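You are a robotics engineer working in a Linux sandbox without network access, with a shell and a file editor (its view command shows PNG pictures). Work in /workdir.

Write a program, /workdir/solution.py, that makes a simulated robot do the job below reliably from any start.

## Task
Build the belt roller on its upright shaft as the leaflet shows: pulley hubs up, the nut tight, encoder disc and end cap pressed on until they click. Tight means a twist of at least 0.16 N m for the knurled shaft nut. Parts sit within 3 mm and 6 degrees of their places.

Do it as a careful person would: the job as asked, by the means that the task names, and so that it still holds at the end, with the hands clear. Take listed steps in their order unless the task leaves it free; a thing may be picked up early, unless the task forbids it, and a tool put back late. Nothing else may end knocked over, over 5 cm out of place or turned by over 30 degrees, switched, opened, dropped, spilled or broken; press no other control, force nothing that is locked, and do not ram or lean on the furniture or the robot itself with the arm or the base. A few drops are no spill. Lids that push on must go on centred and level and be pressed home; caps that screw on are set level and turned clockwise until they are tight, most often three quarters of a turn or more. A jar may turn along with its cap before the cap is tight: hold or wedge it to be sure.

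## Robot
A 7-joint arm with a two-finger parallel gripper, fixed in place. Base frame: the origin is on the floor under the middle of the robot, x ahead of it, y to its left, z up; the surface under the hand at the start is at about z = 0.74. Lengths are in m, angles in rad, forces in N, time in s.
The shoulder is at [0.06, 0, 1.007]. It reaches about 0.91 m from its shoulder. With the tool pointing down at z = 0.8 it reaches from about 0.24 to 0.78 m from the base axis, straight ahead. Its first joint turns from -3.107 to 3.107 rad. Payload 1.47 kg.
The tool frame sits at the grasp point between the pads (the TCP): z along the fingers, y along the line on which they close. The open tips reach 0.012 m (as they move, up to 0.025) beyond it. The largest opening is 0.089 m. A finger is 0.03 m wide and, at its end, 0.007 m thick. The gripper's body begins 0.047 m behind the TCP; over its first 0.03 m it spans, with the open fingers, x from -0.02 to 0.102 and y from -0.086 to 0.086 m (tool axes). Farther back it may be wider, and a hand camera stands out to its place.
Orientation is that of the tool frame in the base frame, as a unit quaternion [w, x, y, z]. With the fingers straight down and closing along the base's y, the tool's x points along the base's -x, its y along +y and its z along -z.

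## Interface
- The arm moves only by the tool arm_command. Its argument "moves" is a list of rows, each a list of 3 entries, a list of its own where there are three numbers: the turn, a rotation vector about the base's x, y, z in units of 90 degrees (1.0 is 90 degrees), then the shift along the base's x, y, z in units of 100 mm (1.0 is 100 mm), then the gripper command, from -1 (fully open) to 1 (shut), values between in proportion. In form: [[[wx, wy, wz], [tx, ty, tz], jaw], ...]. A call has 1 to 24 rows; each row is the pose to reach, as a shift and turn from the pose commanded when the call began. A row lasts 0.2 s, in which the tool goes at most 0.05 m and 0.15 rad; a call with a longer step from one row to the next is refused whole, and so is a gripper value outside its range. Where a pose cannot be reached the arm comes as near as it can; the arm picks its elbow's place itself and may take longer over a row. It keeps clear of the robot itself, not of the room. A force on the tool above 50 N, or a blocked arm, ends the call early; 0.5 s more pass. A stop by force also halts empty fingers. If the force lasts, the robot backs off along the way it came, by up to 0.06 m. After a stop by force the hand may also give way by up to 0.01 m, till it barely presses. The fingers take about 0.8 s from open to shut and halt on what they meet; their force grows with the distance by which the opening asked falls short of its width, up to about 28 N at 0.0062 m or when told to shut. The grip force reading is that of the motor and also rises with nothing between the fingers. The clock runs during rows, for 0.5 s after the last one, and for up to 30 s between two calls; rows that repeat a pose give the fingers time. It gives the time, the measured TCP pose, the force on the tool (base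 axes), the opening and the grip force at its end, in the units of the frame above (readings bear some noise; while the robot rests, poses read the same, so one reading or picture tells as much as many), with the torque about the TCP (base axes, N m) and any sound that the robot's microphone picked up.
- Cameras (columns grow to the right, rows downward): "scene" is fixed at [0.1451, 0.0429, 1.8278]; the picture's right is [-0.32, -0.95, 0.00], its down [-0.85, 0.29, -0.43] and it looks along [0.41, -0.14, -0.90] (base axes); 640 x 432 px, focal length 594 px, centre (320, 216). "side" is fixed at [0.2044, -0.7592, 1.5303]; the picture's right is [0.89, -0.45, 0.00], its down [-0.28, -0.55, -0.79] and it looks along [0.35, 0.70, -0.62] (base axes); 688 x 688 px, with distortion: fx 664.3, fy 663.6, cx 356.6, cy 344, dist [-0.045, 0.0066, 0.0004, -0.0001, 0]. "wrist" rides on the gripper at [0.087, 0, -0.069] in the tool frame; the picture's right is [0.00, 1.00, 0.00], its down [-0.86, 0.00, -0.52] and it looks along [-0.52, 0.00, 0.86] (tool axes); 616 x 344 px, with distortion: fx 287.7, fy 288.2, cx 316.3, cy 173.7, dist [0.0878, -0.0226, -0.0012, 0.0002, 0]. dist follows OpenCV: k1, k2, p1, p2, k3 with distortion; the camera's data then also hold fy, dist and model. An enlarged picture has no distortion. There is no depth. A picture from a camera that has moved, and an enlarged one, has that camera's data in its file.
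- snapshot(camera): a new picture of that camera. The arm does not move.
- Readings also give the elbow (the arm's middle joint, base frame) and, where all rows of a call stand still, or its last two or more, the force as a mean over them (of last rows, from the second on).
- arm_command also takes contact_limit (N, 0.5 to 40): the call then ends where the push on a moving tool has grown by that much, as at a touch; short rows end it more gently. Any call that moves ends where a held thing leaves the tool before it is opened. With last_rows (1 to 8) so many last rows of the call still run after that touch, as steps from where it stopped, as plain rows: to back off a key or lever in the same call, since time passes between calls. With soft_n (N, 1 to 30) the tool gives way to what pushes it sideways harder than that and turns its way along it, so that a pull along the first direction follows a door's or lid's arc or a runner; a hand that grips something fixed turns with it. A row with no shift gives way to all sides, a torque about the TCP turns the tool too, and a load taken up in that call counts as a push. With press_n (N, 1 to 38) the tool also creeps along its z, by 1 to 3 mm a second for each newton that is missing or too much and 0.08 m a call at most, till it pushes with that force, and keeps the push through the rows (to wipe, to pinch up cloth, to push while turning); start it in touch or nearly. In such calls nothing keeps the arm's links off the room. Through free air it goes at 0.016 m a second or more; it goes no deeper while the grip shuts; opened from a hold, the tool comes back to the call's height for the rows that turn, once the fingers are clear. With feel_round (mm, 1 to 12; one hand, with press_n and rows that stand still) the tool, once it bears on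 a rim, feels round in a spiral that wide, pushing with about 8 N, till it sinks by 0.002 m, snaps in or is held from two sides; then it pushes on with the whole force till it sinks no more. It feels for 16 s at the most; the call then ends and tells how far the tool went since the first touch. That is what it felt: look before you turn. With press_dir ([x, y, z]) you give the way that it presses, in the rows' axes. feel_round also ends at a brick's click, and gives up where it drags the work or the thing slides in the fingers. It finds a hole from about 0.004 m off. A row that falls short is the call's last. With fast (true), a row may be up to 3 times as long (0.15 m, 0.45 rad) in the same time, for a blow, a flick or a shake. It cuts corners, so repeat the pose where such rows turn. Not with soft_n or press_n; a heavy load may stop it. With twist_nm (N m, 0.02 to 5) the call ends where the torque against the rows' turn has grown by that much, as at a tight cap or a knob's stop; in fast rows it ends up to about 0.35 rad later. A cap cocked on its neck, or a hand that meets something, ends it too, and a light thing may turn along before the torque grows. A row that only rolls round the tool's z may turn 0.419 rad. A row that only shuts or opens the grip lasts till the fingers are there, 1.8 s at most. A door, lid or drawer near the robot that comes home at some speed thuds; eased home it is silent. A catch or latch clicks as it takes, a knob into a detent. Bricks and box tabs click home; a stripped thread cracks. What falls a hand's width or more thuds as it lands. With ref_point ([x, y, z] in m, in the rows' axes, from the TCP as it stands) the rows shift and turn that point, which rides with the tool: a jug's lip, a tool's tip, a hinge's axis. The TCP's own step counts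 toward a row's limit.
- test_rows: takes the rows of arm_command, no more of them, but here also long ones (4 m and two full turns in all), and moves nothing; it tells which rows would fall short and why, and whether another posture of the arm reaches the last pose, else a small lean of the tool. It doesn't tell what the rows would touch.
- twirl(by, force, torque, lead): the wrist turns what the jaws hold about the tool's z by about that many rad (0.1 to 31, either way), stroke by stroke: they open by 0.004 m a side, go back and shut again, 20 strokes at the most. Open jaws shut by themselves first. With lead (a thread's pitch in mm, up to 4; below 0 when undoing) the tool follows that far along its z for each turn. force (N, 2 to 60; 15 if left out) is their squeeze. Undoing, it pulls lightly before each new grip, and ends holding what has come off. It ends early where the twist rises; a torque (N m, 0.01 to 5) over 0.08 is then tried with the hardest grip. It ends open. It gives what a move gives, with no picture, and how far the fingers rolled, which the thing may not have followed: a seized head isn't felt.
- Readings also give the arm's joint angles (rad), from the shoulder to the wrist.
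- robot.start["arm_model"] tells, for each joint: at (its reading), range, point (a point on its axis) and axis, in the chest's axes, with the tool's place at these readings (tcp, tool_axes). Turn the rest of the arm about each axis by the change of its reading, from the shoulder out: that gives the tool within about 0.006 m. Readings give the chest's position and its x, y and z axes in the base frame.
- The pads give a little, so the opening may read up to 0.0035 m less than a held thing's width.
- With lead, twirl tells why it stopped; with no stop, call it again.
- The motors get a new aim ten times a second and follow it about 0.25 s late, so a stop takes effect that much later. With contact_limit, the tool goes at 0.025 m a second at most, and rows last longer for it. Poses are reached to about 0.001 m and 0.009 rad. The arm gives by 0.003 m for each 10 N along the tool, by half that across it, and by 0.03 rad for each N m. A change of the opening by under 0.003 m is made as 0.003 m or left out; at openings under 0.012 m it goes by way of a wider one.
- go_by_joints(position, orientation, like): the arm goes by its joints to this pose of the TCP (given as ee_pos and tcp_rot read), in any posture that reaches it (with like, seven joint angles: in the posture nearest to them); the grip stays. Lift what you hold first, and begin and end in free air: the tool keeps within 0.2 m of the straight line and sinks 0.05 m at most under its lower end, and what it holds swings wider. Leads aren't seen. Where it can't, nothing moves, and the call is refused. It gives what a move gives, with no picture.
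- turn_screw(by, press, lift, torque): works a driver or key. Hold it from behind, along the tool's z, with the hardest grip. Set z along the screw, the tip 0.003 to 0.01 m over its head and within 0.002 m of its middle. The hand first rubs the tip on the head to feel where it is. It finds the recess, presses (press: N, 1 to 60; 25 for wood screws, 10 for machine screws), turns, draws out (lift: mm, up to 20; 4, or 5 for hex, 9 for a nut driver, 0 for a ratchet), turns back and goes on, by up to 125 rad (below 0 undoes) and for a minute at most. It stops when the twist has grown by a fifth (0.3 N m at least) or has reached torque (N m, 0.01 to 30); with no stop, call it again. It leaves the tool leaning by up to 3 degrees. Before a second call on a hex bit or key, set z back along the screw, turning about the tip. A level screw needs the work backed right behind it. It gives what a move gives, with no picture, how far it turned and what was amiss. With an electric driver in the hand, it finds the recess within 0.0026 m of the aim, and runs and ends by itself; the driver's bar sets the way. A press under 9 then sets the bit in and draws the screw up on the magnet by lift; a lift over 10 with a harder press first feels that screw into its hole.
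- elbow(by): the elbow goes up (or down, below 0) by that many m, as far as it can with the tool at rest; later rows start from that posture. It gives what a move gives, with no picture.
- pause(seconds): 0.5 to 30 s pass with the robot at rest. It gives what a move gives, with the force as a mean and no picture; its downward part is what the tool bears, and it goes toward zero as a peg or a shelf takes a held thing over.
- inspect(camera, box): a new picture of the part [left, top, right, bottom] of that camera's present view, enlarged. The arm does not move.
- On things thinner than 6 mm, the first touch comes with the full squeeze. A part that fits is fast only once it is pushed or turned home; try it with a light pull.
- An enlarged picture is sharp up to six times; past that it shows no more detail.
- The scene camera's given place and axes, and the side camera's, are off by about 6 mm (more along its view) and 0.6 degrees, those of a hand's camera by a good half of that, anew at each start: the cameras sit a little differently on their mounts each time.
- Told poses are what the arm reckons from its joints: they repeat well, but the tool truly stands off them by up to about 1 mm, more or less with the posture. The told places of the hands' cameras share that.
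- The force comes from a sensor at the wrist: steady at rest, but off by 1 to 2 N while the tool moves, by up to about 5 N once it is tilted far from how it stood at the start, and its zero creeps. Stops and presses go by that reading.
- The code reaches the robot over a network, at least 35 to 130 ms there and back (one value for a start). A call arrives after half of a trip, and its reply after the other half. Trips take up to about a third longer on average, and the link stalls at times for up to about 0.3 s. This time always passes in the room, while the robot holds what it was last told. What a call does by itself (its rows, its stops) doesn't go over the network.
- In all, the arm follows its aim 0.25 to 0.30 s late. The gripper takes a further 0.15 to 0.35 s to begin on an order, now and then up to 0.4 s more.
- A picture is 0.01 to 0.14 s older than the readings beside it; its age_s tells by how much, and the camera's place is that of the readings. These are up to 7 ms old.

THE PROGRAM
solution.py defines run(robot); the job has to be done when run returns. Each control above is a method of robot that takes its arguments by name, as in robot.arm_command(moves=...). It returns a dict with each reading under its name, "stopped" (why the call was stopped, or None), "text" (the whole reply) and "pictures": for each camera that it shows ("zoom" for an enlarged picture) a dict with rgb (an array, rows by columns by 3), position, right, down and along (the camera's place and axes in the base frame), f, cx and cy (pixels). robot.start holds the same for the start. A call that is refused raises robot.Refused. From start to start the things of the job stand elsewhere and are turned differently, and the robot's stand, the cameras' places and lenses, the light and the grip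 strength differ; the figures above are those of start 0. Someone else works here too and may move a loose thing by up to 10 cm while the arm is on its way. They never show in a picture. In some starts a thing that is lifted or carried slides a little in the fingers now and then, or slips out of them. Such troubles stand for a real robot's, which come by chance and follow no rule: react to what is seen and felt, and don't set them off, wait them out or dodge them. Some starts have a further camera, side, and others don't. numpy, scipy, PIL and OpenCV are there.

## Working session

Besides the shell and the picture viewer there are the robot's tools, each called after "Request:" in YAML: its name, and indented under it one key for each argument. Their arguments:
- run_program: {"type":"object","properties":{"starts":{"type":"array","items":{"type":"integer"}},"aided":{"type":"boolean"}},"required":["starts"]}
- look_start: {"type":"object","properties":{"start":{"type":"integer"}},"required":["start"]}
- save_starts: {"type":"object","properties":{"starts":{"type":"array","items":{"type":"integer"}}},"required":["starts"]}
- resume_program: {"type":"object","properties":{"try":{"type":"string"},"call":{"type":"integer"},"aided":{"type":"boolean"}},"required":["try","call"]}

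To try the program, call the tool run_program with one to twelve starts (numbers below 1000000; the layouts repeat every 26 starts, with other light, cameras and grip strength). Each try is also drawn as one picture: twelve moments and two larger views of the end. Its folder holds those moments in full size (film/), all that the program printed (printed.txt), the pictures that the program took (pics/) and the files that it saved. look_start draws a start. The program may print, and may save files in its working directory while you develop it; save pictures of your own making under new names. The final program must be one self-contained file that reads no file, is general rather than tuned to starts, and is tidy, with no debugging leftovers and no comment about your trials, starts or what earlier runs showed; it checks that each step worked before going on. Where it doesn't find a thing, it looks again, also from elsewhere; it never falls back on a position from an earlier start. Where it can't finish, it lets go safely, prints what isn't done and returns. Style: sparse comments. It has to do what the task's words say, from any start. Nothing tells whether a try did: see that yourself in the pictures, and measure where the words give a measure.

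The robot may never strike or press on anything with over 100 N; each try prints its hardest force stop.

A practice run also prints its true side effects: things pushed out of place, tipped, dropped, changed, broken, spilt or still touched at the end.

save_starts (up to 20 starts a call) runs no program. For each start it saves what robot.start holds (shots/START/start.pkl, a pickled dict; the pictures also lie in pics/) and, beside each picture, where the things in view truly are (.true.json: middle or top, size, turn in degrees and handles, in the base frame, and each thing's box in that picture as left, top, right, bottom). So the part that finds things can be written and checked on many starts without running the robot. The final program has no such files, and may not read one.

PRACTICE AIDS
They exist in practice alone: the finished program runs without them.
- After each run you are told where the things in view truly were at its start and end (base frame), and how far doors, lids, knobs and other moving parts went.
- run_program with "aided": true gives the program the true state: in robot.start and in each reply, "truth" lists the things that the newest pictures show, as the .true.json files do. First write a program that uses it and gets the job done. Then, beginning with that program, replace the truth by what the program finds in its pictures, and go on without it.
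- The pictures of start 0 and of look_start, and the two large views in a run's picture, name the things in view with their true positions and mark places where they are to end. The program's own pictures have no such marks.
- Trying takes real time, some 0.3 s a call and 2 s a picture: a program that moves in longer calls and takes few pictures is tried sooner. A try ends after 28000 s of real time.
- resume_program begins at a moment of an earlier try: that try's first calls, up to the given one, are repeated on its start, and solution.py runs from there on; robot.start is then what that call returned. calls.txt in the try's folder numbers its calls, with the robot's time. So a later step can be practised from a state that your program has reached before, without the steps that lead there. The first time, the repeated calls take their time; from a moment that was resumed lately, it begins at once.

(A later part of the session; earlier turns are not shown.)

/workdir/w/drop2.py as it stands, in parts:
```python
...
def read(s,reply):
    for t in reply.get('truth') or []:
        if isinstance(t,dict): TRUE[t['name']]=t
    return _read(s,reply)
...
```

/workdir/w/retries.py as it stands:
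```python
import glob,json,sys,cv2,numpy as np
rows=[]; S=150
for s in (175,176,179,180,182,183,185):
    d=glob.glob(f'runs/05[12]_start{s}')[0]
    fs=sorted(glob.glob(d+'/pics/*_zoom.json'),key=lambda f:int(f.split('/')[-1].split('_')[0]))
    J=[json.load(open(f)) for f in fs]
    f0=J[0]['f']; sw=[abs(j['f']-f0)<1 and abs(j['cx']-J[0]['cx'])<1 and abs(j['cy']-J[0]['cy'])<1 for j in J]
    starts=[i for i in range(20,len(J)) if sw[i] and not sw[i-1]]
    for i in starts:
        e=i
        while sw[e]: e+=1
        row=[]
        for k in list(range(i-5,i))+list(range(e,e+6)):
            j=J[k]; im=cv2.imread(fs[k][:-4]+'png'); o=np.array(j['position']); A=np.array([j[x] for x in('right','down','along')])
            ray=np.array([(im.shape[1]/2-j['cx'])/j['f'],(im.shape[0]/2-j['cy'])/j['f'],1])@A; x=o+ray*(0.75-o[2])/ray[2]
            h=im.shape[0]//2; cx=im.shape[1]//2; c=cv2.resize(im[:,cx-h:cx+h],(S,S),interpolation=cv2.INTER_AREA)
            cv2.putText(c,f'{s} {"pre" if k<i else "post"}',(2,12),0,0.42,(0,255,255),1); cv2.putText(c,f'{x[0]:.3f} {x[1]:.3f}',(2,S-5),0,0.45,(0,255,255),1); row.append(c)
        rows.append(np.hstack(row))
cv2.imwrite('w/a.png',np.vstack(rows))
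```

View /workdir/w/a.png

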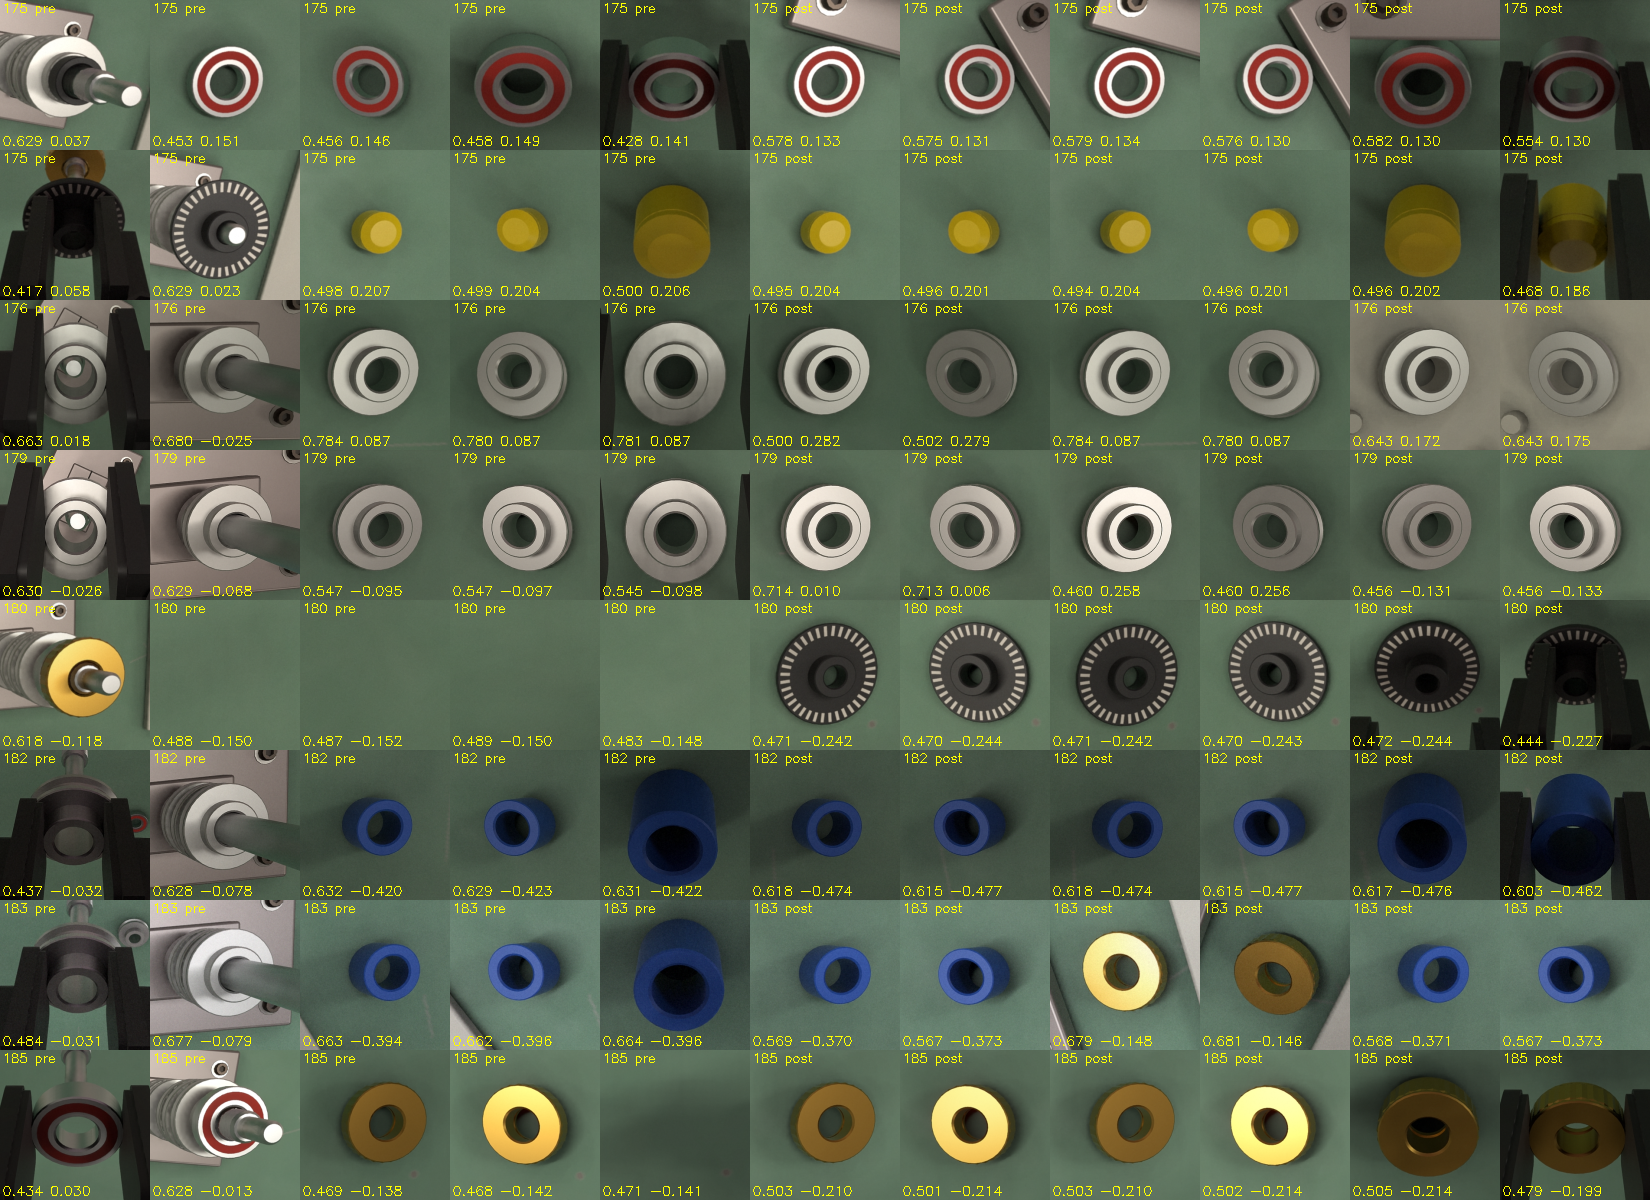

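Request:
run_program:
  starts: [187,188,189,190,191,192,193]

```text
start 187: the program ran to its end; ended at 1351 s after 824 calls; force stops 0; side effects: none; picture: runs/053_start187/film.png
truly, at the start (base frame, m): ball bearing middle [0.502, 0.031, 0.744], turned -151.0 degrees; short spacer middle [0.511, 0.095, 0.745], turned 6.0 degrees; belt pulley middle [0.438, 0.214, 0.748], turned 65.0 degrees; belt pulley middle [0.582, 0.208, 0.748], turned -15.0 degrees; belt pulley middle [0.606, 0.287, 0.756], turned 59.0 degrees; long spacer middle [0.56, 0.089, 0.751], turned 166.0 degrees; belt pulley middle [0.559, 0.406, 0.755], turned -93.0 degrees; belt pulley middle [0.719, 0.163, 0.748], turned -59.0 degrees; belt pulley middle [0.712, 0.045, 0.748], turned 144.0 degrees; short spacer middle [0.568, -0.288, 0.745], turned 10.0 degrees; ball bearing middle [0.805, 0.178, 0.744], turned 97.0 degrees; knurled shaft nut middle [0.531, -0.187, 0.746], turned -86.0 degrees; encoder disc middle [0.51, 0.283, 0.746], turned 172.0 degrees; shaft end cap middle [0.474, -0.087, 0.747], turned 94.0 degrees
truly, at the end (base frame, m): ball bearing middle [0.635, 0.095, 0.923], turned -141.0 degrees; short spacer middle [0.635, 0.095, 0.787], turned -15.0 degrees; belt pulley middle [0.635, 0.095, 0.816], turned -44.0 degrees; belt pulley middle [0.635, 0.095, 0.869], turned -20.0 degrees; belt pulley middle [0.635, 0.095, 0.831], turned 39.0 degrees; long spacer middle [0.635, 0.095, 0.85], turned 151.0 degrees; belt pulley middle [0.635, 0.095, 0.901], turned -58.0 degrees; belt pulley middle [0.635, 0.095, 0.8], turned -79.0 degrees; belt pulley middle [0.635, 0.095, 0.885], turned 99.0 degrees; short spacer middle [0.635, 0.095, 0.914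], turned 50.0 degrees; ball bearing middle [0.635, 0.095, 0.778], turned 81.0 degrees; knurled shaft nut middle [0.635, 0.095, 0.935], turned -59.0 degrees; encoder disc middle [0.635, 0.095, 0.949], turned 148.0 degrees; shaft end cap middle [0.635, 0.095, 0.963], turned 118.0 degrees; spacer board middle [0.645, -0.115, 0.747], turned -90.0 degrees
Trying again: stopped in row 6: the held thing left the tool; the commanded pose is now the measured one
Trying again: the fingers did not shut on the long spacer as planned
Trying again: stopped in row 4: the held thing left the tool; the commanded pose is now the measured one
The belt roller is built: the nut is tight, and the encoder disc and the end cap have clicked.

start 188: the program ran to its end; ended at 1165 s after 701 calls; force stops 0; side effects: none; picture: runs/053_start188/film.png
truly, at the start (base frame, m): ball bearing middle [0.468, -0.191, 0.744], turned -76.0 degrees; short spacer middle [0.618, -0.439, 0.745], turned 17.0 degrees; belt pulley middle [0.43, -0.004, 0.748], turned -116.0 degrees; belt pulley middle [0.847, 0.215, 0.748], turned 151.0 degrees; belt pulley middle [0.696, -0.04, 0.748], turned 113.0 degrees; long spacer middle [0.673, -0.314, 0.759], turned 35.0 degrees; belt pulley middle [0.475, -0.094, 0.748], turned -149.0 degrees; belt pulley middle [0.461, 0.183, 0.748], turned 177.0 degrees; belt pulley middle [0.501, 0.097, 0.748], turned -113.0 degrees; short spacer middle [0.629, -0.145, 0.755], turned 30.0 degrees; ball bearing middle [0.374, -0.275, 0.744], turned 26.0 degrees; knurled shaft nut middle [0.54, -0.162, 0.746], turned 101.0 degrees; encoder disc middle [0.793, 0.007, 0.746], turned -136.0 degrees; shaft end cap middle [0.524, -0.112, 0.747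], turned -67.0 degrees
truly, at the end (base frame, m): ball bearing middle [0.635, -0.105, 0.923], turned -56.0 degrees; short spacer middle [0.635, -0.105, 0.787], turned 30.0 degrees; belt pulley middle [0.635, -0.106, 0.831], turned -121.0 degrees; belt pulley middle [0.635, -0.105, 0.8], turned 39.0 degrees; belt pulley middle [0.635, -0.105, 0.901], turned 102.0 degrees; long spacer middle [0.635, -0.105, 0.85], turned 55.0 degrees; belt pulley middle [0.635, -0.105, 0.869], turned -147.0 degrees; belt pulley middle [0.635, -0.105, 0.816], turned 121.0 degrees; belt pulley middle [0.635, -0.105, 0.885], turned -142.0 degrees; short spacer middle [0.635, -0.105, 0.914], turned -130.0 degrees; ball bearing middle [0.635, -0.105, 0.778], turned 38.0 degrees; knurled shaft nut middle [0.635, -0.105, 0.935], turned 106.0 degrees; encoder disc middle [0.635, -0.105, 0.949], turned -101.0 degrees; shaft end cap middle [0.635, -0.105, 0.963], turned -48.0 degrees; pulley board middle [0.645, 0.11, 0.747], turned -90.0 degrees
Trying again: stopped in row 5: the held thing left the tool; the commanded pose is now the measured one
The belt roller is built: the nut is tight, and the encoder disc and the end cap have clicked.

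start 189: the program ran to its end; ended at 1077 s after 638 calls; force stops 0; side effects: none; picture: runs/053_start189/film.png
truly, at the start (base frame, m): ball bearing middle [0.367, 0.03, 0.744], turned -58.0 degrees; short spacer middle [0.445, 0.211, 0.745], turned -83.0 degrees; belt pulley middle [0.79, 0.268, 0.748], turned -172.0 degrees; belt pulley middle [0.475, 0.369, 0.748], turned -93.0 degrees; belt pulley middle [0.762, 0.339, 0.748], turned -135.0 degrees; long spacer middle [0.677, -0.322, 0.751], turned 162.0 degrees; belt pulley middle [0.564, 0.329, 0.754], turned 19.0 degrees; belt pulley middle [0.682, 0.508, 0.748], turned -36.0 degrees; belt pulley middle [0.717, 0.125, 0.748], turned 101.0 degrees; short spacer middle [0.718, 0.006, 0.745], turned -164.0 degrees; ball bearing middle [0.528, 0.037, 0.744], turned -60.0 degrees; knurled shaft nut middle [0.534, 0.165, 0.746], turned 66.0 degrees; encoder disc middle [0.524, 0.101, 0.746], turned -147.0 degrees; shaft end cap middle [0.518, 0.325, 0.747], turned 72.0 degrees
truly, at the end (base frame, m): ball bearing middle [0.635, 0.095, 0.923], turned -48.0 degrees; short spacer middle [0.635, 0.095, 0.787], turned -129.0 degrees; belt pulley middle [0.635, 0.095, 0.901], turned 136.0 degrees; belt pulley middle [0.635, 0.095, 0.831], turned -119.0 degrees; belt pulley middle [0.635, 0.095, 0.816], turned 114.0 degrees; long spacer middle [0.635, 0.095, 0.85], turned -147.0 degrees; belt pulley middle [0.635, 0.095, 0.885], turned 8.0 degrees; belt pulley middle [0.635, 0.095, 0.8], turned -91.0 degrees; belt pulley middle [0.635, 0.095, 0.869], turned 74.0 degrees; short spacer middle [0.635, 0.095, 0.914], turned -110.0 degrees; ball bearing middle [0.635, 0.095, 0.778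], turned -65.0 degrees; knurled shaft nut middle [0.635, 0.095, 0.935], turned 61.0 degrees; encoder disc middle [0.635, 0.095, 0.949], turned -166.0 degrees; shaft end cap middle [0.635, 0.095, 0.963], turned 52.0 degrees; spacer board middle [0.645, -0.115, 0.747], turned -90.0 degrees
The belt roller is built: the nut is tight, and the encoder disc and the end cap have clicked.

start 190: the program ran to its end; ended at 1118 s after 647 calls; force stops 0; side effects: none; picture: runs/053_start190/film.png
truly, at the start (base frame, m): ball bearing middle [0.476, 0.006, 0.744], turned -13.0 degrees; short spacer middle [0.523, -0.139, 0.745], turned -134.0 degrees; belt pulley middle [0.434, 0.061, 0.748], turned 27.0 degrees; belt pulley middle [0.464, 0.153, 0.748], turned -67.0 degrees; belt pulley middle [0.49, 0.213, 0.748], turned 18.0 degrees; long spacer middle [0.711, -0.089, 0.751], turned 54.0 degrees; belt pulley middle [0.604, 0.109, 0.756], turned 156.0 degrees; belt pulley middle [0.504, -0.061, 0.748], turned -146.0 degrees; belt pulley middle [0.753, 0.067, 0.748], turned 114.0 degrees; short spacer middle [0.534, -0.259, 0.745], turned -63.0 degrees; ball bearing middle [0.727, -0.29, 0.752], turned -25.0 degrees; knurled shaft nut middle [0.589, -0.056, 0.753], turned -19.0 degrees; encoder disc middle [0.499, -0.197, 0.746], turned -76.0 degrees; shaft end cap middle [0.469, -0.117, 0.747], turned -2.0 degrees
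truly, at the end (base frame, m): ball bearing middle [0.635, -0.055, 0.923], turned -19.0 degrees; short spacer middle [0.635, -0.055, 0.787], turned -141.0 degrees; belt pulley middle [0.635, -0.055, 0.885], turned 11.0 degrees; belt pulley middle [0.635, -0.055, 0.869], turned -83.0 degrees; belt pulley middle [0.635, -0.055, 0.816], turned -30.0 degrees; long spacer middle [0.635, -0.055, 0.85], turned 117.0 degrees; belt pulley middle [0.635, -0.055, 0.8], turned 126.0 degrees; belt pulley middle [0.635, -0.055, 0.901], turned -136.0 degrees; belt pulley middle [0.635, -0.055, 0.831], turned 100.0 degrees; short spacer middle [0.635, -0.055, 0.914], turned -38.0 degrees; ball bearing middle [0.635, -0.055, 0.778], turned -118.0 degrees; knurled shaft nut middle [0.635, -0.055, 0.935], turned 100.0 degrees; encoder disc middle [0.635, -0.055, 0.949], turned -51.0 degrees; shaft end cap middle [0.635, -0.055, 0.963], turned 8.0 degrees; pulley board middle [0.645, 0.16, 0.747], turned -90.0 degrees
The belt roller is built: the nut is tight, and the encoder disc and the end cap have clicked.

start 191: the program ran to its end; ended at 1399 s after 801 calls; force stops 0; side effects: none; picture: runs/053_start191/film.png
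truly, at the start (base frame, m): ball bearing middle [0.605, -0.183, 0.744], turned 49.0 degrees; short spacer middle [0.578, -0.038, 0.745], turned -24.0 degrees; belt pulley middle [0.844, 0.058, 0.748], turned 151.0 degrees; belt pulley middle [0.437, 0.091, 0.748], turned 35.0 degrees; belt pulley middle [0.576, -0.088, 0.748], turned 4.0 degrees; long spacer middle [0.523, -0.176, 0.751], turned -78.0 degrees; belt pulley middle [0.61, 0.134, 0.753], turned -74.0 degrees; belt pulley middle [0.503, -0.102, 0.748], turned -38.0 degrees; belt pulley middle [0.805, 0.173, 0.748], turned 75.0 degrees; short spacer middle [0.652, -0.335, 0.753], turned -21.0 degrees; ball bearing middle [0.493, -0.236, 0.744], turned 144.0 degrees; knurled shaft nut middle [0.768, -0.133, 0.746], turned -120.0 degrees; encoder disc middle [0.779, 0.009, 0.746], turned -154.0 degrees; shaft end cap middle [0.55, 0.117, 0.747], turned 171.0 degrees
truly, at the end (base frame, m): ball bearing middle [0.685, -0.055, 0.778], turned 34.0 degrees; short spacer middle [0.685, -0.055, 0.787], turned -107.0 degrees; belt pulley middle [0.685, -0.055, 0.816], turned 118.0 degrees; belt pulley middle [0.685, -0.055, 0.831], turned 5.0 degrees; belt pulley middle [0.685, -0.055, 0.885], turned 10.0 degrees; long spacer middle [0.685, -0.055, 0.85], turned -26.0 degrees; belt pulley middle [0.685, -0.055, 0.901], turned 3.0 degrees; belt pulley middle [0.685, -0.055, 0.869], turned -20.0 degrees; belt pulley middle [0.685, -0.055, 0.8], turned -37.0 degrees; short spacer middle [0.685, -0.055, 0.914], turned 4.0 degrees; ball bearing middle [0.685, -0.055, 0.923], turned 162.0 degrees; knurled shaft nut middle [0.685, -0.055, 0.935], turned -117.0 degrees; encoder disc middle [0.685, -0.055, 0.949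], turned -141.0 degrees; shaft end cap middle [0.685, -0.055, 0.963], turned 151.0 degrees
Trying again: the fingers did not shut on the short spacer as planned
Trying again: stopped in row 5: the held thing left the tool; the commanded pose is now the measured one
Trying again: stopped in row 5: the held thing left the tool; the commanded pose is now the measured one
The belt roller is built: the nut is tight, and the encoder disc and the end cap have clicked.

start 192: the program ran to its end; ended at 1177 s after 701 calls; force stops 0; side effects: none; picture: runs/053_start192/film.png
truly, at the start (base frame, m): ball bearing middle [0.775, 0.117, 0.744], turned -82.0 degrees; short spacer middle [0.7, -0.191, 0.753], turned -158.0 degrees; belt pulley middle [0.576, 0.372, 0.753], turned -13.0 degrees; belt pulley middle [0.556, 0.054, 0.748], turned 65.0 degrees; belt pulley middle [0.45, 0.047, 0.748], turned -158.0 degrees; long spacer middle [0.673, -0.338, 0.751], turned -175.0 degrees; belt pulley middle [0.719, 0.059, 0.748], turned 149.0 degrees; belt pulley middle [0.396, 0.129, 0.748], turned -114.0 degrees; belt pulley middle [0.564, -0.035, 0.748], turned 109.0 degrees; short spacer middle [0.601, -0.244, 0.753], turned -138.0 degrees; ball bearing middle [0.37, -0.037, 0.744], turned -167.0 degrees; knurled shaft nut middle [0.497, -0.112, 0.746], turned 136.0 degrees; encoder disc middle [0.524, 0.27, 0.746], turned 130.0 degrees; shaft end cap middle [0.515, -0.062, 0.747], turned 155.0 degrees
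truly, at the end (base frame, m): ball bearing middle [0.635, 0.045, 0.778], turned -96.0 degrees; short spacer middle [0.635, 0.045, 0.787], turned -156.0 degrees; belt pulley middle [0.635, 0.045, 0.901], turned -99.0 degrees; belt pulley middle [0.635, 0.045, 0.8], turned 42.0 degrees; belt pulley middle [0.635, 0.045, 0.869], turned -162.0 degrees; long spacer middle [0.635, 0.045, 0.85], turned -124.0 degrees; belt pulley middle [0.635, 0.045, 0.885], turned 137.0 degrees; belt pulley middle [0.635, 0.045, 0.831], turned -136.0 degrees; belt pulley middle [0.635, 0.045, 0.816], turned 100.0 degrees; short spacer middle [0.635, 0.045, 0.914], turned -163.0 degrees; ball bearing middle [0.636, 0.045, 0.923], turned -162.0 degrees; knurled shaft nut middle [0.635, 0.045, 0.935], turned 159.0 degrees; encoder disc middle [0.635, 0.045, 0.949], turned 107.0 degrees; shaft end cap middle [0.635, 0.045, 0.963], turned 174.0 degrees; spacer board middle [0.629, -0.169, 0.747], turned -88.0 degrees
Trying again: stopped in row 2: the held thing left the tool; the commanded pose is now the measured one
The belt roller is built: the nut is tight, and the encoder disc and the end cap have clicked.

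start 193: the program ran to its end; ended at 1084 s after 649 calls; force stops 0; side effects: none; picture: runs/053_start193/film.png
truly, at the start (base frame, m): ball bearing middle [0.578, -0.18, 0.752], turned 27.0 degrees; short spacer middle [0.702, -0.084, 0.753], turned 162.0 degrees; belt pulley middle [0.408, 0.105, 0.748], turned 78.0 degrees; belt pulley middle [0.546, 0.023, 0.748], turned -159.0 degrees; belt pulley middle [0.801, 0.306, 0.748], turned -34.0 degrees; long spacer middle [0.55, -0.231, 0.751], turned -97.0 degrees; belt pulley middle [0.46, 0.239, 0.748], turned 5.0 degrees; belt pulley middle [0.853, 0.153, 0.748], turned 17.0 degrees; belt pulley middle [0.686, 0.049, 0.754], turned 77.0 degrees; short spacer middle [0.728, -0.023, 0.745], turned -131.0 degrees; ball bearing middle [0.716, 0.106, 0.744], turned 130.0 degrees; knurled shaft nut middle [0.504, -0.215, 0.746], turned 131.0 degrees; encoder disc middle [0.493, 0.419, 0.746], turned 22.0 degrees; shaft end cap middle [0.537, 0.131, 0.747], turned -15.0 degrees
truly, at the end (base frame, m): ball bearing middle [0.635, 0.045, 0.778], turned 149.0 degrees; short spacer middle [0.635, 0.045, 0.914], turned 137.0 degrees; belt pulley middle [0.635, 0.045, 0.869], turned 69.0 degrees; belt pulley middle [0.635, 0.045, 0.885], turned -136.0 degrees; belt pulley middle [0.635, 0.045, 0.8], turned -99.0 degrees; long spacer middle [0.635, 0.045, 0.85], turned -98.0 degrees; belt pulley middle [0.635, 0.045, 0.831], turned -8.0 degrees; belt pulley middle [0.635, 0.045, 0.816], turned 111.0 degrees; belt pulley middle [0.635, 0.045, 0.901], turned 64.0 degrees; short spacer middle [0.635, 0.044, 0.787], turned -111.0 degrees; ball bearing middle [0.635, 0.045, 0.923],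 turned 134.0 degrees; knurled shaft nut middle [0.635, 0.045, 0.935], turned 169.0 degrees; encoder disc middle [0.635, 0.045, 0.949], turned -19.0 degrees; shaft end cap middle [0.635, 0.045, 0.963], turned -25.0 degrees; spacer board middle [0.652, -0.166, 0.747], turned -97.0 degrees
The belt roller is built: the nut is tight, and the encoder disc and the end cap have clicked.
```

Request:
run_program:
  starts: [194,195,196,197,198,199,200]

```text
start 194: the program ran to its end; ended at 1139 s after 691 calls; force stops 0; side effects: none; picture: runs/054_start194/film.png
truly, at the start (base frame, m): ball bearing middle [0.571, -0.252, 0.752], turned 11.0 degrees; short spacer middle [0.571, 0.009, 0.745], turned -166.0 degrees; belt pulley middle [0.66, 0.347, 0.748], turned 94.0 degrees; belt pulley middle [0.731, -0.076, 0.748], turned 66.0 degrees; belt pulley middle [0.441, 0.164, 0.748], turned 103.0 degrees; long spacer middle [0.734, -0.144, 0.751], turned 0.0 degrees; belt pulley middle [0.615, 0.108, 0.756], turned -156.0 degrees; belt pulley middle [0.773, 0.196, 0.748], turned -40.0 degrees; belt pulley middle [0.503, 0.049, 0.748], turned -107.0 degrees; short spacer middle [0.611, -0.363, 0.745], turned -71.0 degrees; ball bearing middle [0.504, -0.31, 0.744], turned -153.0 degrees; knurled shaft nut middle [0.429, -0.026, 0.746], turned 119.0 degrees; encoder disc middle [0.507, -0.015, 0.746], turned 119.0 degrees; shaft end cap middle [0.751, 0.067, 0.747], turned -106.0 degrees
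truly, at the end (base frame, m): ball bearing middle [0.635, -0.005, 0.923], turned 42.0 degrees; short spacer middle [0.635, -0.005, 0.914], turned 88.0 degrees; belt pulley middle [0.635, -0.005, 0.816], turned -50.0 degrees; belt pulley middle [0.635, -0.005, 0.885], turned 99.0 degrees; belt pulley middle [0.635, -0.005, 0.831], turned 83.0 degrees; long spacer middle [0.635, -0.005, 0.85], turned 27.0 degrees; belt pulley middle [0.635, -0.005, 0.8], turned 172.0 degrees; belt pulley middle [0.635, -0.005, 0.901], turned -40.0 degrees; belt pulley middle [0.635, -0.005, 0.869], turned -103.0 degrees; short spacer middle [0.635, -0.005, 0.787], turned -148.0 degrees; ball bearing middle [0.635, -0.005, 0.778], turned -134.0 degrees; knurled shaft nut middle [0.635, -0.005, 0.935], turned 143.0 degrees; encoder disc middle [0.635, -0.005, 0.949], turned 134.0 degrees; shaft end cap middle [0.635, -0.005, 0.963], turned -166.0 degrees; pulley board middle [0.64, 0.201, 0.747], turned -91.0 degrees
Trying again: stopped in row 6: the held thing left the tool; the commanded pose is now the measured one
The belt roller is built: the nut is tight, and the encoder disc and the end cap have clicked.

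start 195: the program ran to its end; ended at 1124 s after 635 calls; force stops 0; side effects: none; picture: runs/054_start195/film.png
truly, at the start (base frame, m): ball bearing middle [0.685, -0.364, 0.744], turned 108.0 degrees; short spacer middle [0.485, -0.326, 0.745], turned 102.0 degrees; belt pulley middle [0.513, -0.016, 0.748], turned -62.0 degrees; belt pulley middle [0.39, 0.218, 0.748], turned 75.0 degrees; belt pulley middle [0.578, 0.033, 0.748], turned -42.0 degrees; long spacer middle [0.656, -0.148, 0.759], turned 38.0 degrees; belt pulley middle [0.65, 0.096, 0.758], turned -99.0 degrees; belt pulley middle [0.41, 0.083, 0.748], turned -166.0 degrees; belt pulley middle [0.75, 0.143, 0.748], turned 68.0 degrees; short spacer middle [0.71, -0.311, 0.745], turned -164.0 degrees; ball bearing middle [0.682, 0.014, 0.75], turned 165.0 degrees; knurled shaft nut middle [0.566, -0.141, 0.754], turned -174.0 degrees; encoder disc middle [0.664, 0.4, 0.746], turned -13.0 degrees; shaft end cap middle [0.702, -0.193, 0.747], turned -56.0 degrees; spacer board middle [0.589, -0.161, 0.747], turned -84.0 degrees
truly, at the end (base frame, m): ball bearing middle [0.635, 0.045, 0.778], turned 126.0 degrees; short spacer middle [0.635, 0.045, 0.787], turned 119.0 degrees; belt pulley middle [0.635, 0.045, 0.869], turned -53.0 degrees; belt pulley middle [0.635, 0.045, 0.885], turned 49.0 degrees; belt pulley middle [0.635, 0.045, 0.8], turned -76.0 degrees; long spacer middle [0.635, 0.045, 0.85], turned 48.0 degrees; belt pulley middle [0.635, 0.045, 0.901], turned -78.0 degrees; belt pulley middle [0.635, 0.045, 0.831], turned 176.0 degrees; belt pulley middle [0.635, 0.045, 0.816], turned 50.0 degrees; short spacer middle [0.635, 0.045, 0.914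], turned -115.0 degrees; ball bearing middle [0.635, 0.045, 0.923], turned 81.0 degrees; knurled shaft nut middle [0.635, 0.045, 0.935], turned -110.0 degrees; encoder disc middle [0.635, 0.045, 0.949], turned -24.0 degrees; shaft end cap middle [0.635, 0.045, 0.963], turned -37.0 degrees; spacer board middle [0.589, -0.161, 0.747], turned -84.0 degrees
The belt roller is built: the nut is tight, and the encoder disc and the end cap have clicked.

start 196: the program ran to its end; ended at 5002 s after 2883 calls; force stops 0; side effects: none; picture: runs/054_start196/film.png
truly, at the start (base frame, m): ball bearing middle [0.465, 0.028, 0.744], turned -175.0 degrees; short spacer middle [0.588, -0.257, 0.753], turned 142.0 degrees; belt pulley middle [0.529, -0.134, 0.748], turned 112.0 degrees; belt pulley middle [0.572, 0.063, 0.754], turned 90.0 degrees; belt pulley middle [0.86, 0.066, 0.748], turned -60.0 degrees; long spacer middle [0.571, -0.301, 0.759], turned 27.0 degrees; belt pulley middle [0.582, 0.001, 0.748], turned 126.0 degrees; belt pulley middle [0.57, 0.338, 0.748], turned 95.0 degrees; belt pulley middle [0.589, 0.133, 0.756], turned -109.0 degrees; short spacer middle [0.477, -0.217, 0.745], turned 114.0 degrees; ball bearing middle [0.704, -0.38, 0.752], turned 36.0 degrees; knurled shaft nut middle [0.605, -0.129, 0.746], turned 135.0 degrees; encoder disc middle [0.767, 0.108, 0.746], turned -91.0 degrees; shaft end cap middle [0.689, -0.149, 0.747], turned -47.0 degrees
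truly, at the end (base frame, m): ball bearing middle [0.465, 0.028, 0.744], turned -175.0 degrees; short spacer middle [0.588, -0.257, 0.753], turned 142.0 degrees; belt pulley middle [0.685, -0.055, 0.8], turned 105.0 degrees; belt pulley middle [0.685, -0.055, 0.885], turned 34.0 degrees; belt pulley middle [0.944, 0.029, 0.748], turned -55.0 degrees; long spacer middle [0.685, -0.056, 0.851], turned 52.0 degrees; belt pulley middle [0.685, -0.055, 0.832], turned 130.0 degrees; belt pulley middle [0.685, -0.056, 0.869], turned 64.0 degrees; belt pulley middle [0.685, -0.055, 0.816], turned -151.0 degrees; short spacer middle [0.685, -0.055, 0.787], turned 45.0 degrees; ball bearing middle [0.685, -0.055, 0.778], turned 49.0 degrees; knurled shaft nut middle [0.605, -0.129, 0.746], turned 135.0 degrees; encoder disc middle [0.767, 0.108, 0.746], turned -91.0 degrees; shaft end cap middle [0.689, -0.149, 0.747], turned -47.0 degrees; pulley board middle [0.637, 0.168, 0.747], turned -84.0 degrees
Trying again: stopped in row 7: the held thing left the tool; the commanded pose is now the measured one
Trying again: the fingers did not shut on the pulley as planned
Trying again: no pulley is in sight that the fingers can get at
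Trying again: no pulley is in sight that the fingers can get at
Trying again: no pulley is in sight that the fingers can get at
Trying again: no pulley is in sight that the fingers can get at
Trying again: no pulley is in sight that the fingers can get at
Trying again: no pulley is in sight that the fingers can get at
Trying again: no pulley is in sight that the fingers can get at
Trying again: no pulley is in sight that the fingers can get at
Trying again: no pulley is in sight that the fingers can get at
Stopped: the pulley is not on the shaft.
Not done: pulley, short spacer, bearing, nut, encoder disc, end cap

start 197: the program ran to its end; ended at 1288 s after 781 calls; force stops 0; side effects: none; picture: runs/054_start197/film.png
truly, at the start (base frame, m): ball bearing middle [0.718, 0.176, 0.744], turned 119.0 degrees; short spacer middle [0.496, 0.01, 0.745], turned 146.0 degrees; belt pulley middle [0.523, 0.173, 0.748], turned -24.0 degrees; belt pulley middle [0.805, 0.378, 0.748], turned 180.0 degrees; belt pulley middle [0.678, 0.33, 0.756], turned -151.0 degrees; long spacer middle [0.644, -0.289, 0.751], turned 142.0 degrees; belt pulley middle [0.401, 0.318, 0.748], turned 145.0 degrees; belt pulley middle [0.455, 0.117, 0.748], turned 19.0 degrees; belt pulley middle [0.778, 0.165, 0.748], turned -12.0 degrees; short spacer middle [0.706, -0.211, 0.753], turned -27.0 degrees; ball bearing middle [0.544, 0.015, 0.744], turned 62.0 degrees; knurled shaft nut middle [0.628, -0.106, 0.754], turned 30.0 degrees; encoder disc middle [0.539, 0.094, 0.746], turned 56.0 degrees; shaft end cap middle [0.482, -0.073, 0.747], turned -97.0 degrees
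truly, at the end (base frame, m): ball bearing middle [0.635, 0.095, 0.778], turned 92.0 degrees; short spacer middle [0.635, 0.095, 0.914], turned 156.0 degrees; belt pulley middle [0.635, 0.095, 0.816], turned -127.0 degrees; belt pulley middle [0.635, 0.095, 0.8], turned 95.0 degrees; belt pulley middle [0.635, 0.095, 0.885], turned 174.0 degrees; long spacer middle [0.635, 0.095, 0.85], turned 177.0 degrees; belt pulley middle [0.635, 0.095, 0.869], turned 116.0 degrees; belt pulley middle [0.635, 0.095, 0.831], turned 32.0 degrees; belt pulley middle [0.635, 0.095, 0.901], turned -17.0 degrees; short spacer middle [0.635, 0.095, 0.787], turned -3.0 degrees; ball bearing middle [0.635, 0.095, 0.923], turned 72.0 degrees; knurled shaft nut middle [0.635, 0.095, 0.935], turned 24.0 degrees; encoder disc middle [0.635, 0.095, 0.949], turned 36.0 degrees; shaft end cap middle [0.635, 0.095, 0.963], turned -72.0 degrees; spacer board middle [0.643, -0.124, 0.747], turned -88.0 degrees
Trying again: stopped in row 4: the held thing left the tool; the commanded pose is now the measured one
Trying again: stopped in row 4: the held thing left the tool; the commanded pose is now the measured one
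The belt roller is built: the nut is tight, and the encoder disc and the end cap have clicked.

start 198: the program ran to its end; ended at 1154 s after 689 calls; force stops 0; side effects: none; picture: runs/054_start198/film.png
truly, at the start (base frame, m): ball bearing middle [0.689, 0.035, 0.749], turned 54.0 degrees; short spacer middle [0.583, -0.097, 0.745], turned 60.0 degrees; belt pulley middle [0.422, 0.166, 0.748], turned -107.0 degrees; belt pulley middle [0.623, -0.052, 0.758], turned -90.0 degrees; belt pulley middle [0.484, 0.258, 0.748], turned 104.0 degrees; long spacer middle [0.68, -0.266, 0.759], turned 73.0 degrees; belt pulley middle [0.571, 0.061, 0.748], turned -80.0 degrees; belt pulley middle [0.512, 0.025, 0.748], turned 95.0 degrees; belt pulley middle [0.797, 0.233, 0.748], turned -151.0 degrees; short spacer middle [0.467, -0.086, 0.745], turned -119.0 degrees; ball bearing middle [0.654, -0.117, 0.744], turned -106.0 degrees; knurled shaft nut middle [0.454, -0.288, 0.746], turned 54.0 degrees; encoder disc middle [0.522, -0.115, 0.746], turned -94.0 degrees; shaft end cap middle [0.504, 0.193, 0.747], turned -124.0 degrees
truly, at the end (base frame, m): ball bearing middle [0.635, -0.005, 0.923], turned 45.0 degrees; short spacer middle [0.635, -0.005, 0.787], turned -30.0 degrees; belt pulley middle [0.635, -0.005, 0.885], turned -135.0 degrees; belt pulley middle [0.635, -0.005, 0.901], turned 134.0 degrees; belt pulley middle [0.635, -0.005, 0.831], turned 71.0 degrees; long spacer middle [0.635, -0.005, 0.85], turned 112.0 degrees; belt pulley middle [0.635, -0.005, 0.816], turned -104.0 degrees; belt pulley middle [0.635, -0.005, 0.869], turned 98.0 degrees; belt pulley middle [0.635, -0.005, 0.8], turned 163.0 degrees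; short spacer middle [0.635, -0.005, 0.914], turned -104.0 degrees; ball bearing middle [0.635, -0.005, 0.778], turned 150.0 degrees; knurled shaft nut middle [0.635, -0.005, 0.935], turned 86.0 degrees; encoder disc middle [0.635, -0.005, 0.949], turned -78.0 degrees; shaft end cap middle [0.635, -0.005, 0.963], turned -156.0 degrees
The belt roller is built: the nut is tight, and the encoder disc and the end cap have clicked.

start 199: the program ran to its end; ended at 1143 s after 666 calls; force stops 0; side effects: none; picture: runs/054_start199/film.png
truly, at the start (base frame, m): ball bearing middle [0.637, -0.26, 0.749], turned 49.0 degrees; short spacer middle [0.508, -0.054, 0.745], turned 108.0 degrees; belt pulley middle [0.714, 0.434, 0.748], turned 125.0 degrees; belt pulley middle [0.686, 0.1, 0.758], turned 109.0 degrees; belt pulley middle [0.562, 0.201, 0.748], turned 34.0 degrees; long spacer middle [0.753, 0.07, 0.751], turned -110.0 degrees; belt pulley middle [0.569, 0.415, 0.748], turned 85.0 degrees; belt pulley middle [0.455, 0.078, 0.748], turned 54.0 degrees; belt pulley middle [0.862, 0.212, 0.748], turned -139.0 degrees; short spacer middle [0.514, 0.018, 0.745], turned 121.0 degrees; ball bearing middle [0.583, 0.039, 0.744], turned -155.0 degrees; knurled shaft nut middle [0.738, -0.026, 0.746], turned -159.0 degrees; encoder disc middle [0.55, 0.277, 0.746], turned -123.0 degrees; shaft end cap middle [0.415, 0.025, 0.747], turned -41.0 degrees
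truly, at the end (base frame, m): ball bearing middle [0.685, 0.045, 0.923], turned 78.0 degrees; short spacer middle [0.685, 0.045, 0.914], turned 112.0 degrees; belt pulley middle [0.685, 0.045, 0.8], turned 14.0 degrees; belt pulley middle [0.685, 0.045, 0.885], turned 99.0 degrees; belt pulley middle [0.685, 0.045, 0.816], turned -19.0 degrees; long spacer middle [0.685, 0.045, 0.85], turned 115.0 degrees; belt pulley middle [0.685, 0.045, 0.869], turned 50.0 degrees; belt pulley middle [0.685, 0.045, 0.831], turned 50.0 degrees; belt pulley middle [0.685, 0.045, 0.901], turned 180.0 degrees; short spacer middle [0.685, 0.045, 0.787], turned 19.0 degrees; ball bearing middle [0.685, 0.045, 0.778], turned -176.0 degrees; knurled shaft nut middle [0.685, 0.045, 0.935], turned -153.0 degrees; encoder disc middle [0.685, 0.045, 0.949], turned -152.0 degrees; shaft end cap middle [0.685, 0.045, 0.963], turned -37.0 degrees
The belt roller is built: the nut is tight, and the encoder disc and the end cap have clicked.

start 200: the program ran to its end; ended at 1228 s after 745 calls; force stops 0; side effects: none; picture: runs/054_start200/film.png
truly, at the start (base frame, m): ball bearing middle [0.507, 0.109, 0.744], turned 3.0 degrees; short spacer middle [0.505, -0.016, 0.745], turned 58.0 degrees; belt pulley middle [0.729, 0.401, 0.753], turned -33.0 degrees; belt pulley middle [0.594, 0.491, 0.756], turned 107.0 degrees; belt pulley middle [0.812, 0.428, 0.748], turned -178.0 degrees; long spacer middle [0.602, 0.227, 0.761], turned -165.0 degrees; belt pulley middle [0.715, 0.151, 0.748], turned -83.0 degrees; belt pulley middle [0.727, 0.252, 0.748], turned 130.0 degrees; belt pulley middle [0.653, 0.126, 0.755], turned -176.0 degrees; short spacer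 middle [0.553, -0.003, 0.745], turned -122.0 degrees; ball bearing middle [0.636, -0.156, 0.744], turned -118.0 degrees; knurled shaft nut middle [0.689, -0.001, 0.754], turned 178.0 degrees; encoder disc middle [0.438, 0.345, 0.746], turned -91.0 degrees; shaft end cap middle [0.525, -0.156, 0.747], turned -178.0 degrees
truly, at the end (base frame, m): ball bearing middle [0.635, 0.195, 0.923], turned 6.0 degrees; short spacer middle [0.635, 0.194, 0.787], turned 67.0 degrees; belt pulley middle [0.635, 0.195, 0.8], turned -85.0 degrees; belt pulley middle [0.635, 0.195, 0.885], turned 95.0 degrees; belt pulley middle [0.635, 0.194, 0.816], turned 125.0 degrees; long spacer middle [0.635, 0.195, 0.85], turned -130.0 degrees; belt pulley middle [0.635, 0.195, 0.869], turned -82.0 degrees; belt pulley middle [0.635, 0.195, 0.831], turned 134.0 degrees; belt pulley middle [0.635, 0.195, 0.901], turned 113.0 degrees; short spacer middle [0.635, 0.195, 0.914], turned -103.0 degrees; ball bearing middle [0.635, 0.195, 0.778], turned -74.0 degrees; knurled shaft nut middle [0.635, 0.195, 0.935], turned -114.0 degrees; encoder disc middle [0.635, 0.195, 0.949], turned -117.0 degrees; shaft end cap middle [0.635, 0.195, 0.963], turned -144.0 degrees; spacer board middle [0.673, -0.003, 0.747], turned -88.0 degrees
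Trying again: stopped in row 4: the held thing left the tool; the commanded pose is now the measured one
The belt roller is built: the nut is tight, and the encoder disc and the end cap have clicked.
```

View /workdir/runs/054_start196/film.png

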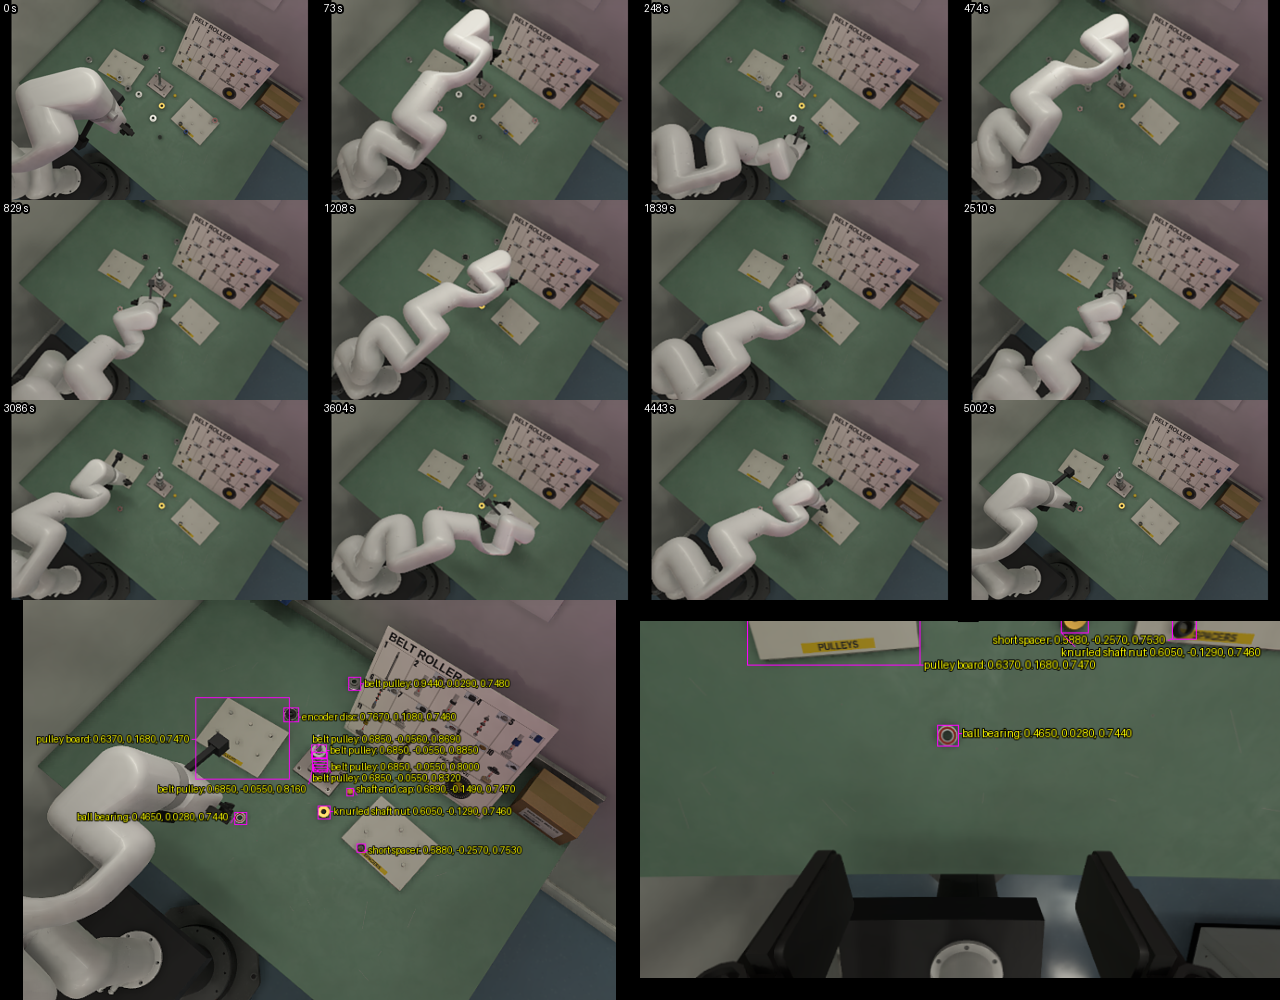

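```bash
cd /workdir && cat w/dry.py && python - <<'E'
s=open('/workdir/w/retries.py').read().replace("(175,176,179,180,182,183,185)","(196,)").replace("05[12]_","05[34]_").replace("for i in starts:","for i in starts[:4]:")
open('/workdir/w/retries2.py','w').write(s)
E
python w/retries2.py
```

```text
exec(open('w/dev.py').read())
import os
np.set_printoptions(legacy='1.25')
NAMES={'ball bearing':BEARING,'short spacer':SHORT,'long spacer':LONG,'belt pulley':PULLEY,'knurled shaft nut':NUT,'encoder disc':DISC,'shaft end cap':CAP}
KN={k.name:k for k in ORDER}
START=pickle.load(open('shots/0/start.pkl','rb'))
class FakeArm:
    def __init__(s):
        s.model=Kinematics(START); s.p,s.rot=READY; s.q=s.model.solve(*READY); s.opening=s.width=FULL_OPENING; s.path=[]
    def move(s,p,rot=None,**k):
        rot=s.rot if rot is None else rot; sp=turn_between(s.rot,rot)
        for f in np.linspace(0,1,12)[1:]:
            q=s.model.solve(s.p+f*(p-s.p),turn(f*sp)@s.rot,s.q)
            if q is not None: s.q=q
        s.p,s.rot=p,rot; s.path.append(p)
    def jaws(s,w): s.width=s.opening=w
class FakeCam(Cam0):
    def __init__(s,e=None):
        Cam0.__init__(s,e); w=START['pictures']['wrist']; R=Rotation.from_quat(np.roll(START['tcp_rot'],-1)).as_matrix()
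        s.place=R.T@(np.array(w['position'])-START['ee_pos']); s.axes=np.array([w[k] for k in ('right','down','along')])@R
    def look(s,*a): return None
def load(path,cls=None):
    d=pickle.load(open(path+'/log.pkl','rb'))
    s=(cls or Scout).__new__(cls or Scout); s.camera=FakeCam(); s.bench=b=Bench(); b.level=d['level']; s.arm=FakeArm()
    V=[View(p,s.camera) for p in d['survey']]; b.find_fixtures(V)
    s.adjust([[View(p,s.camera) for p in q] for q in d['pairs']]); b.find_fixtures(V)
    return s,b,V,d
def layout(path): return int(path.split('start')[1])%26
```

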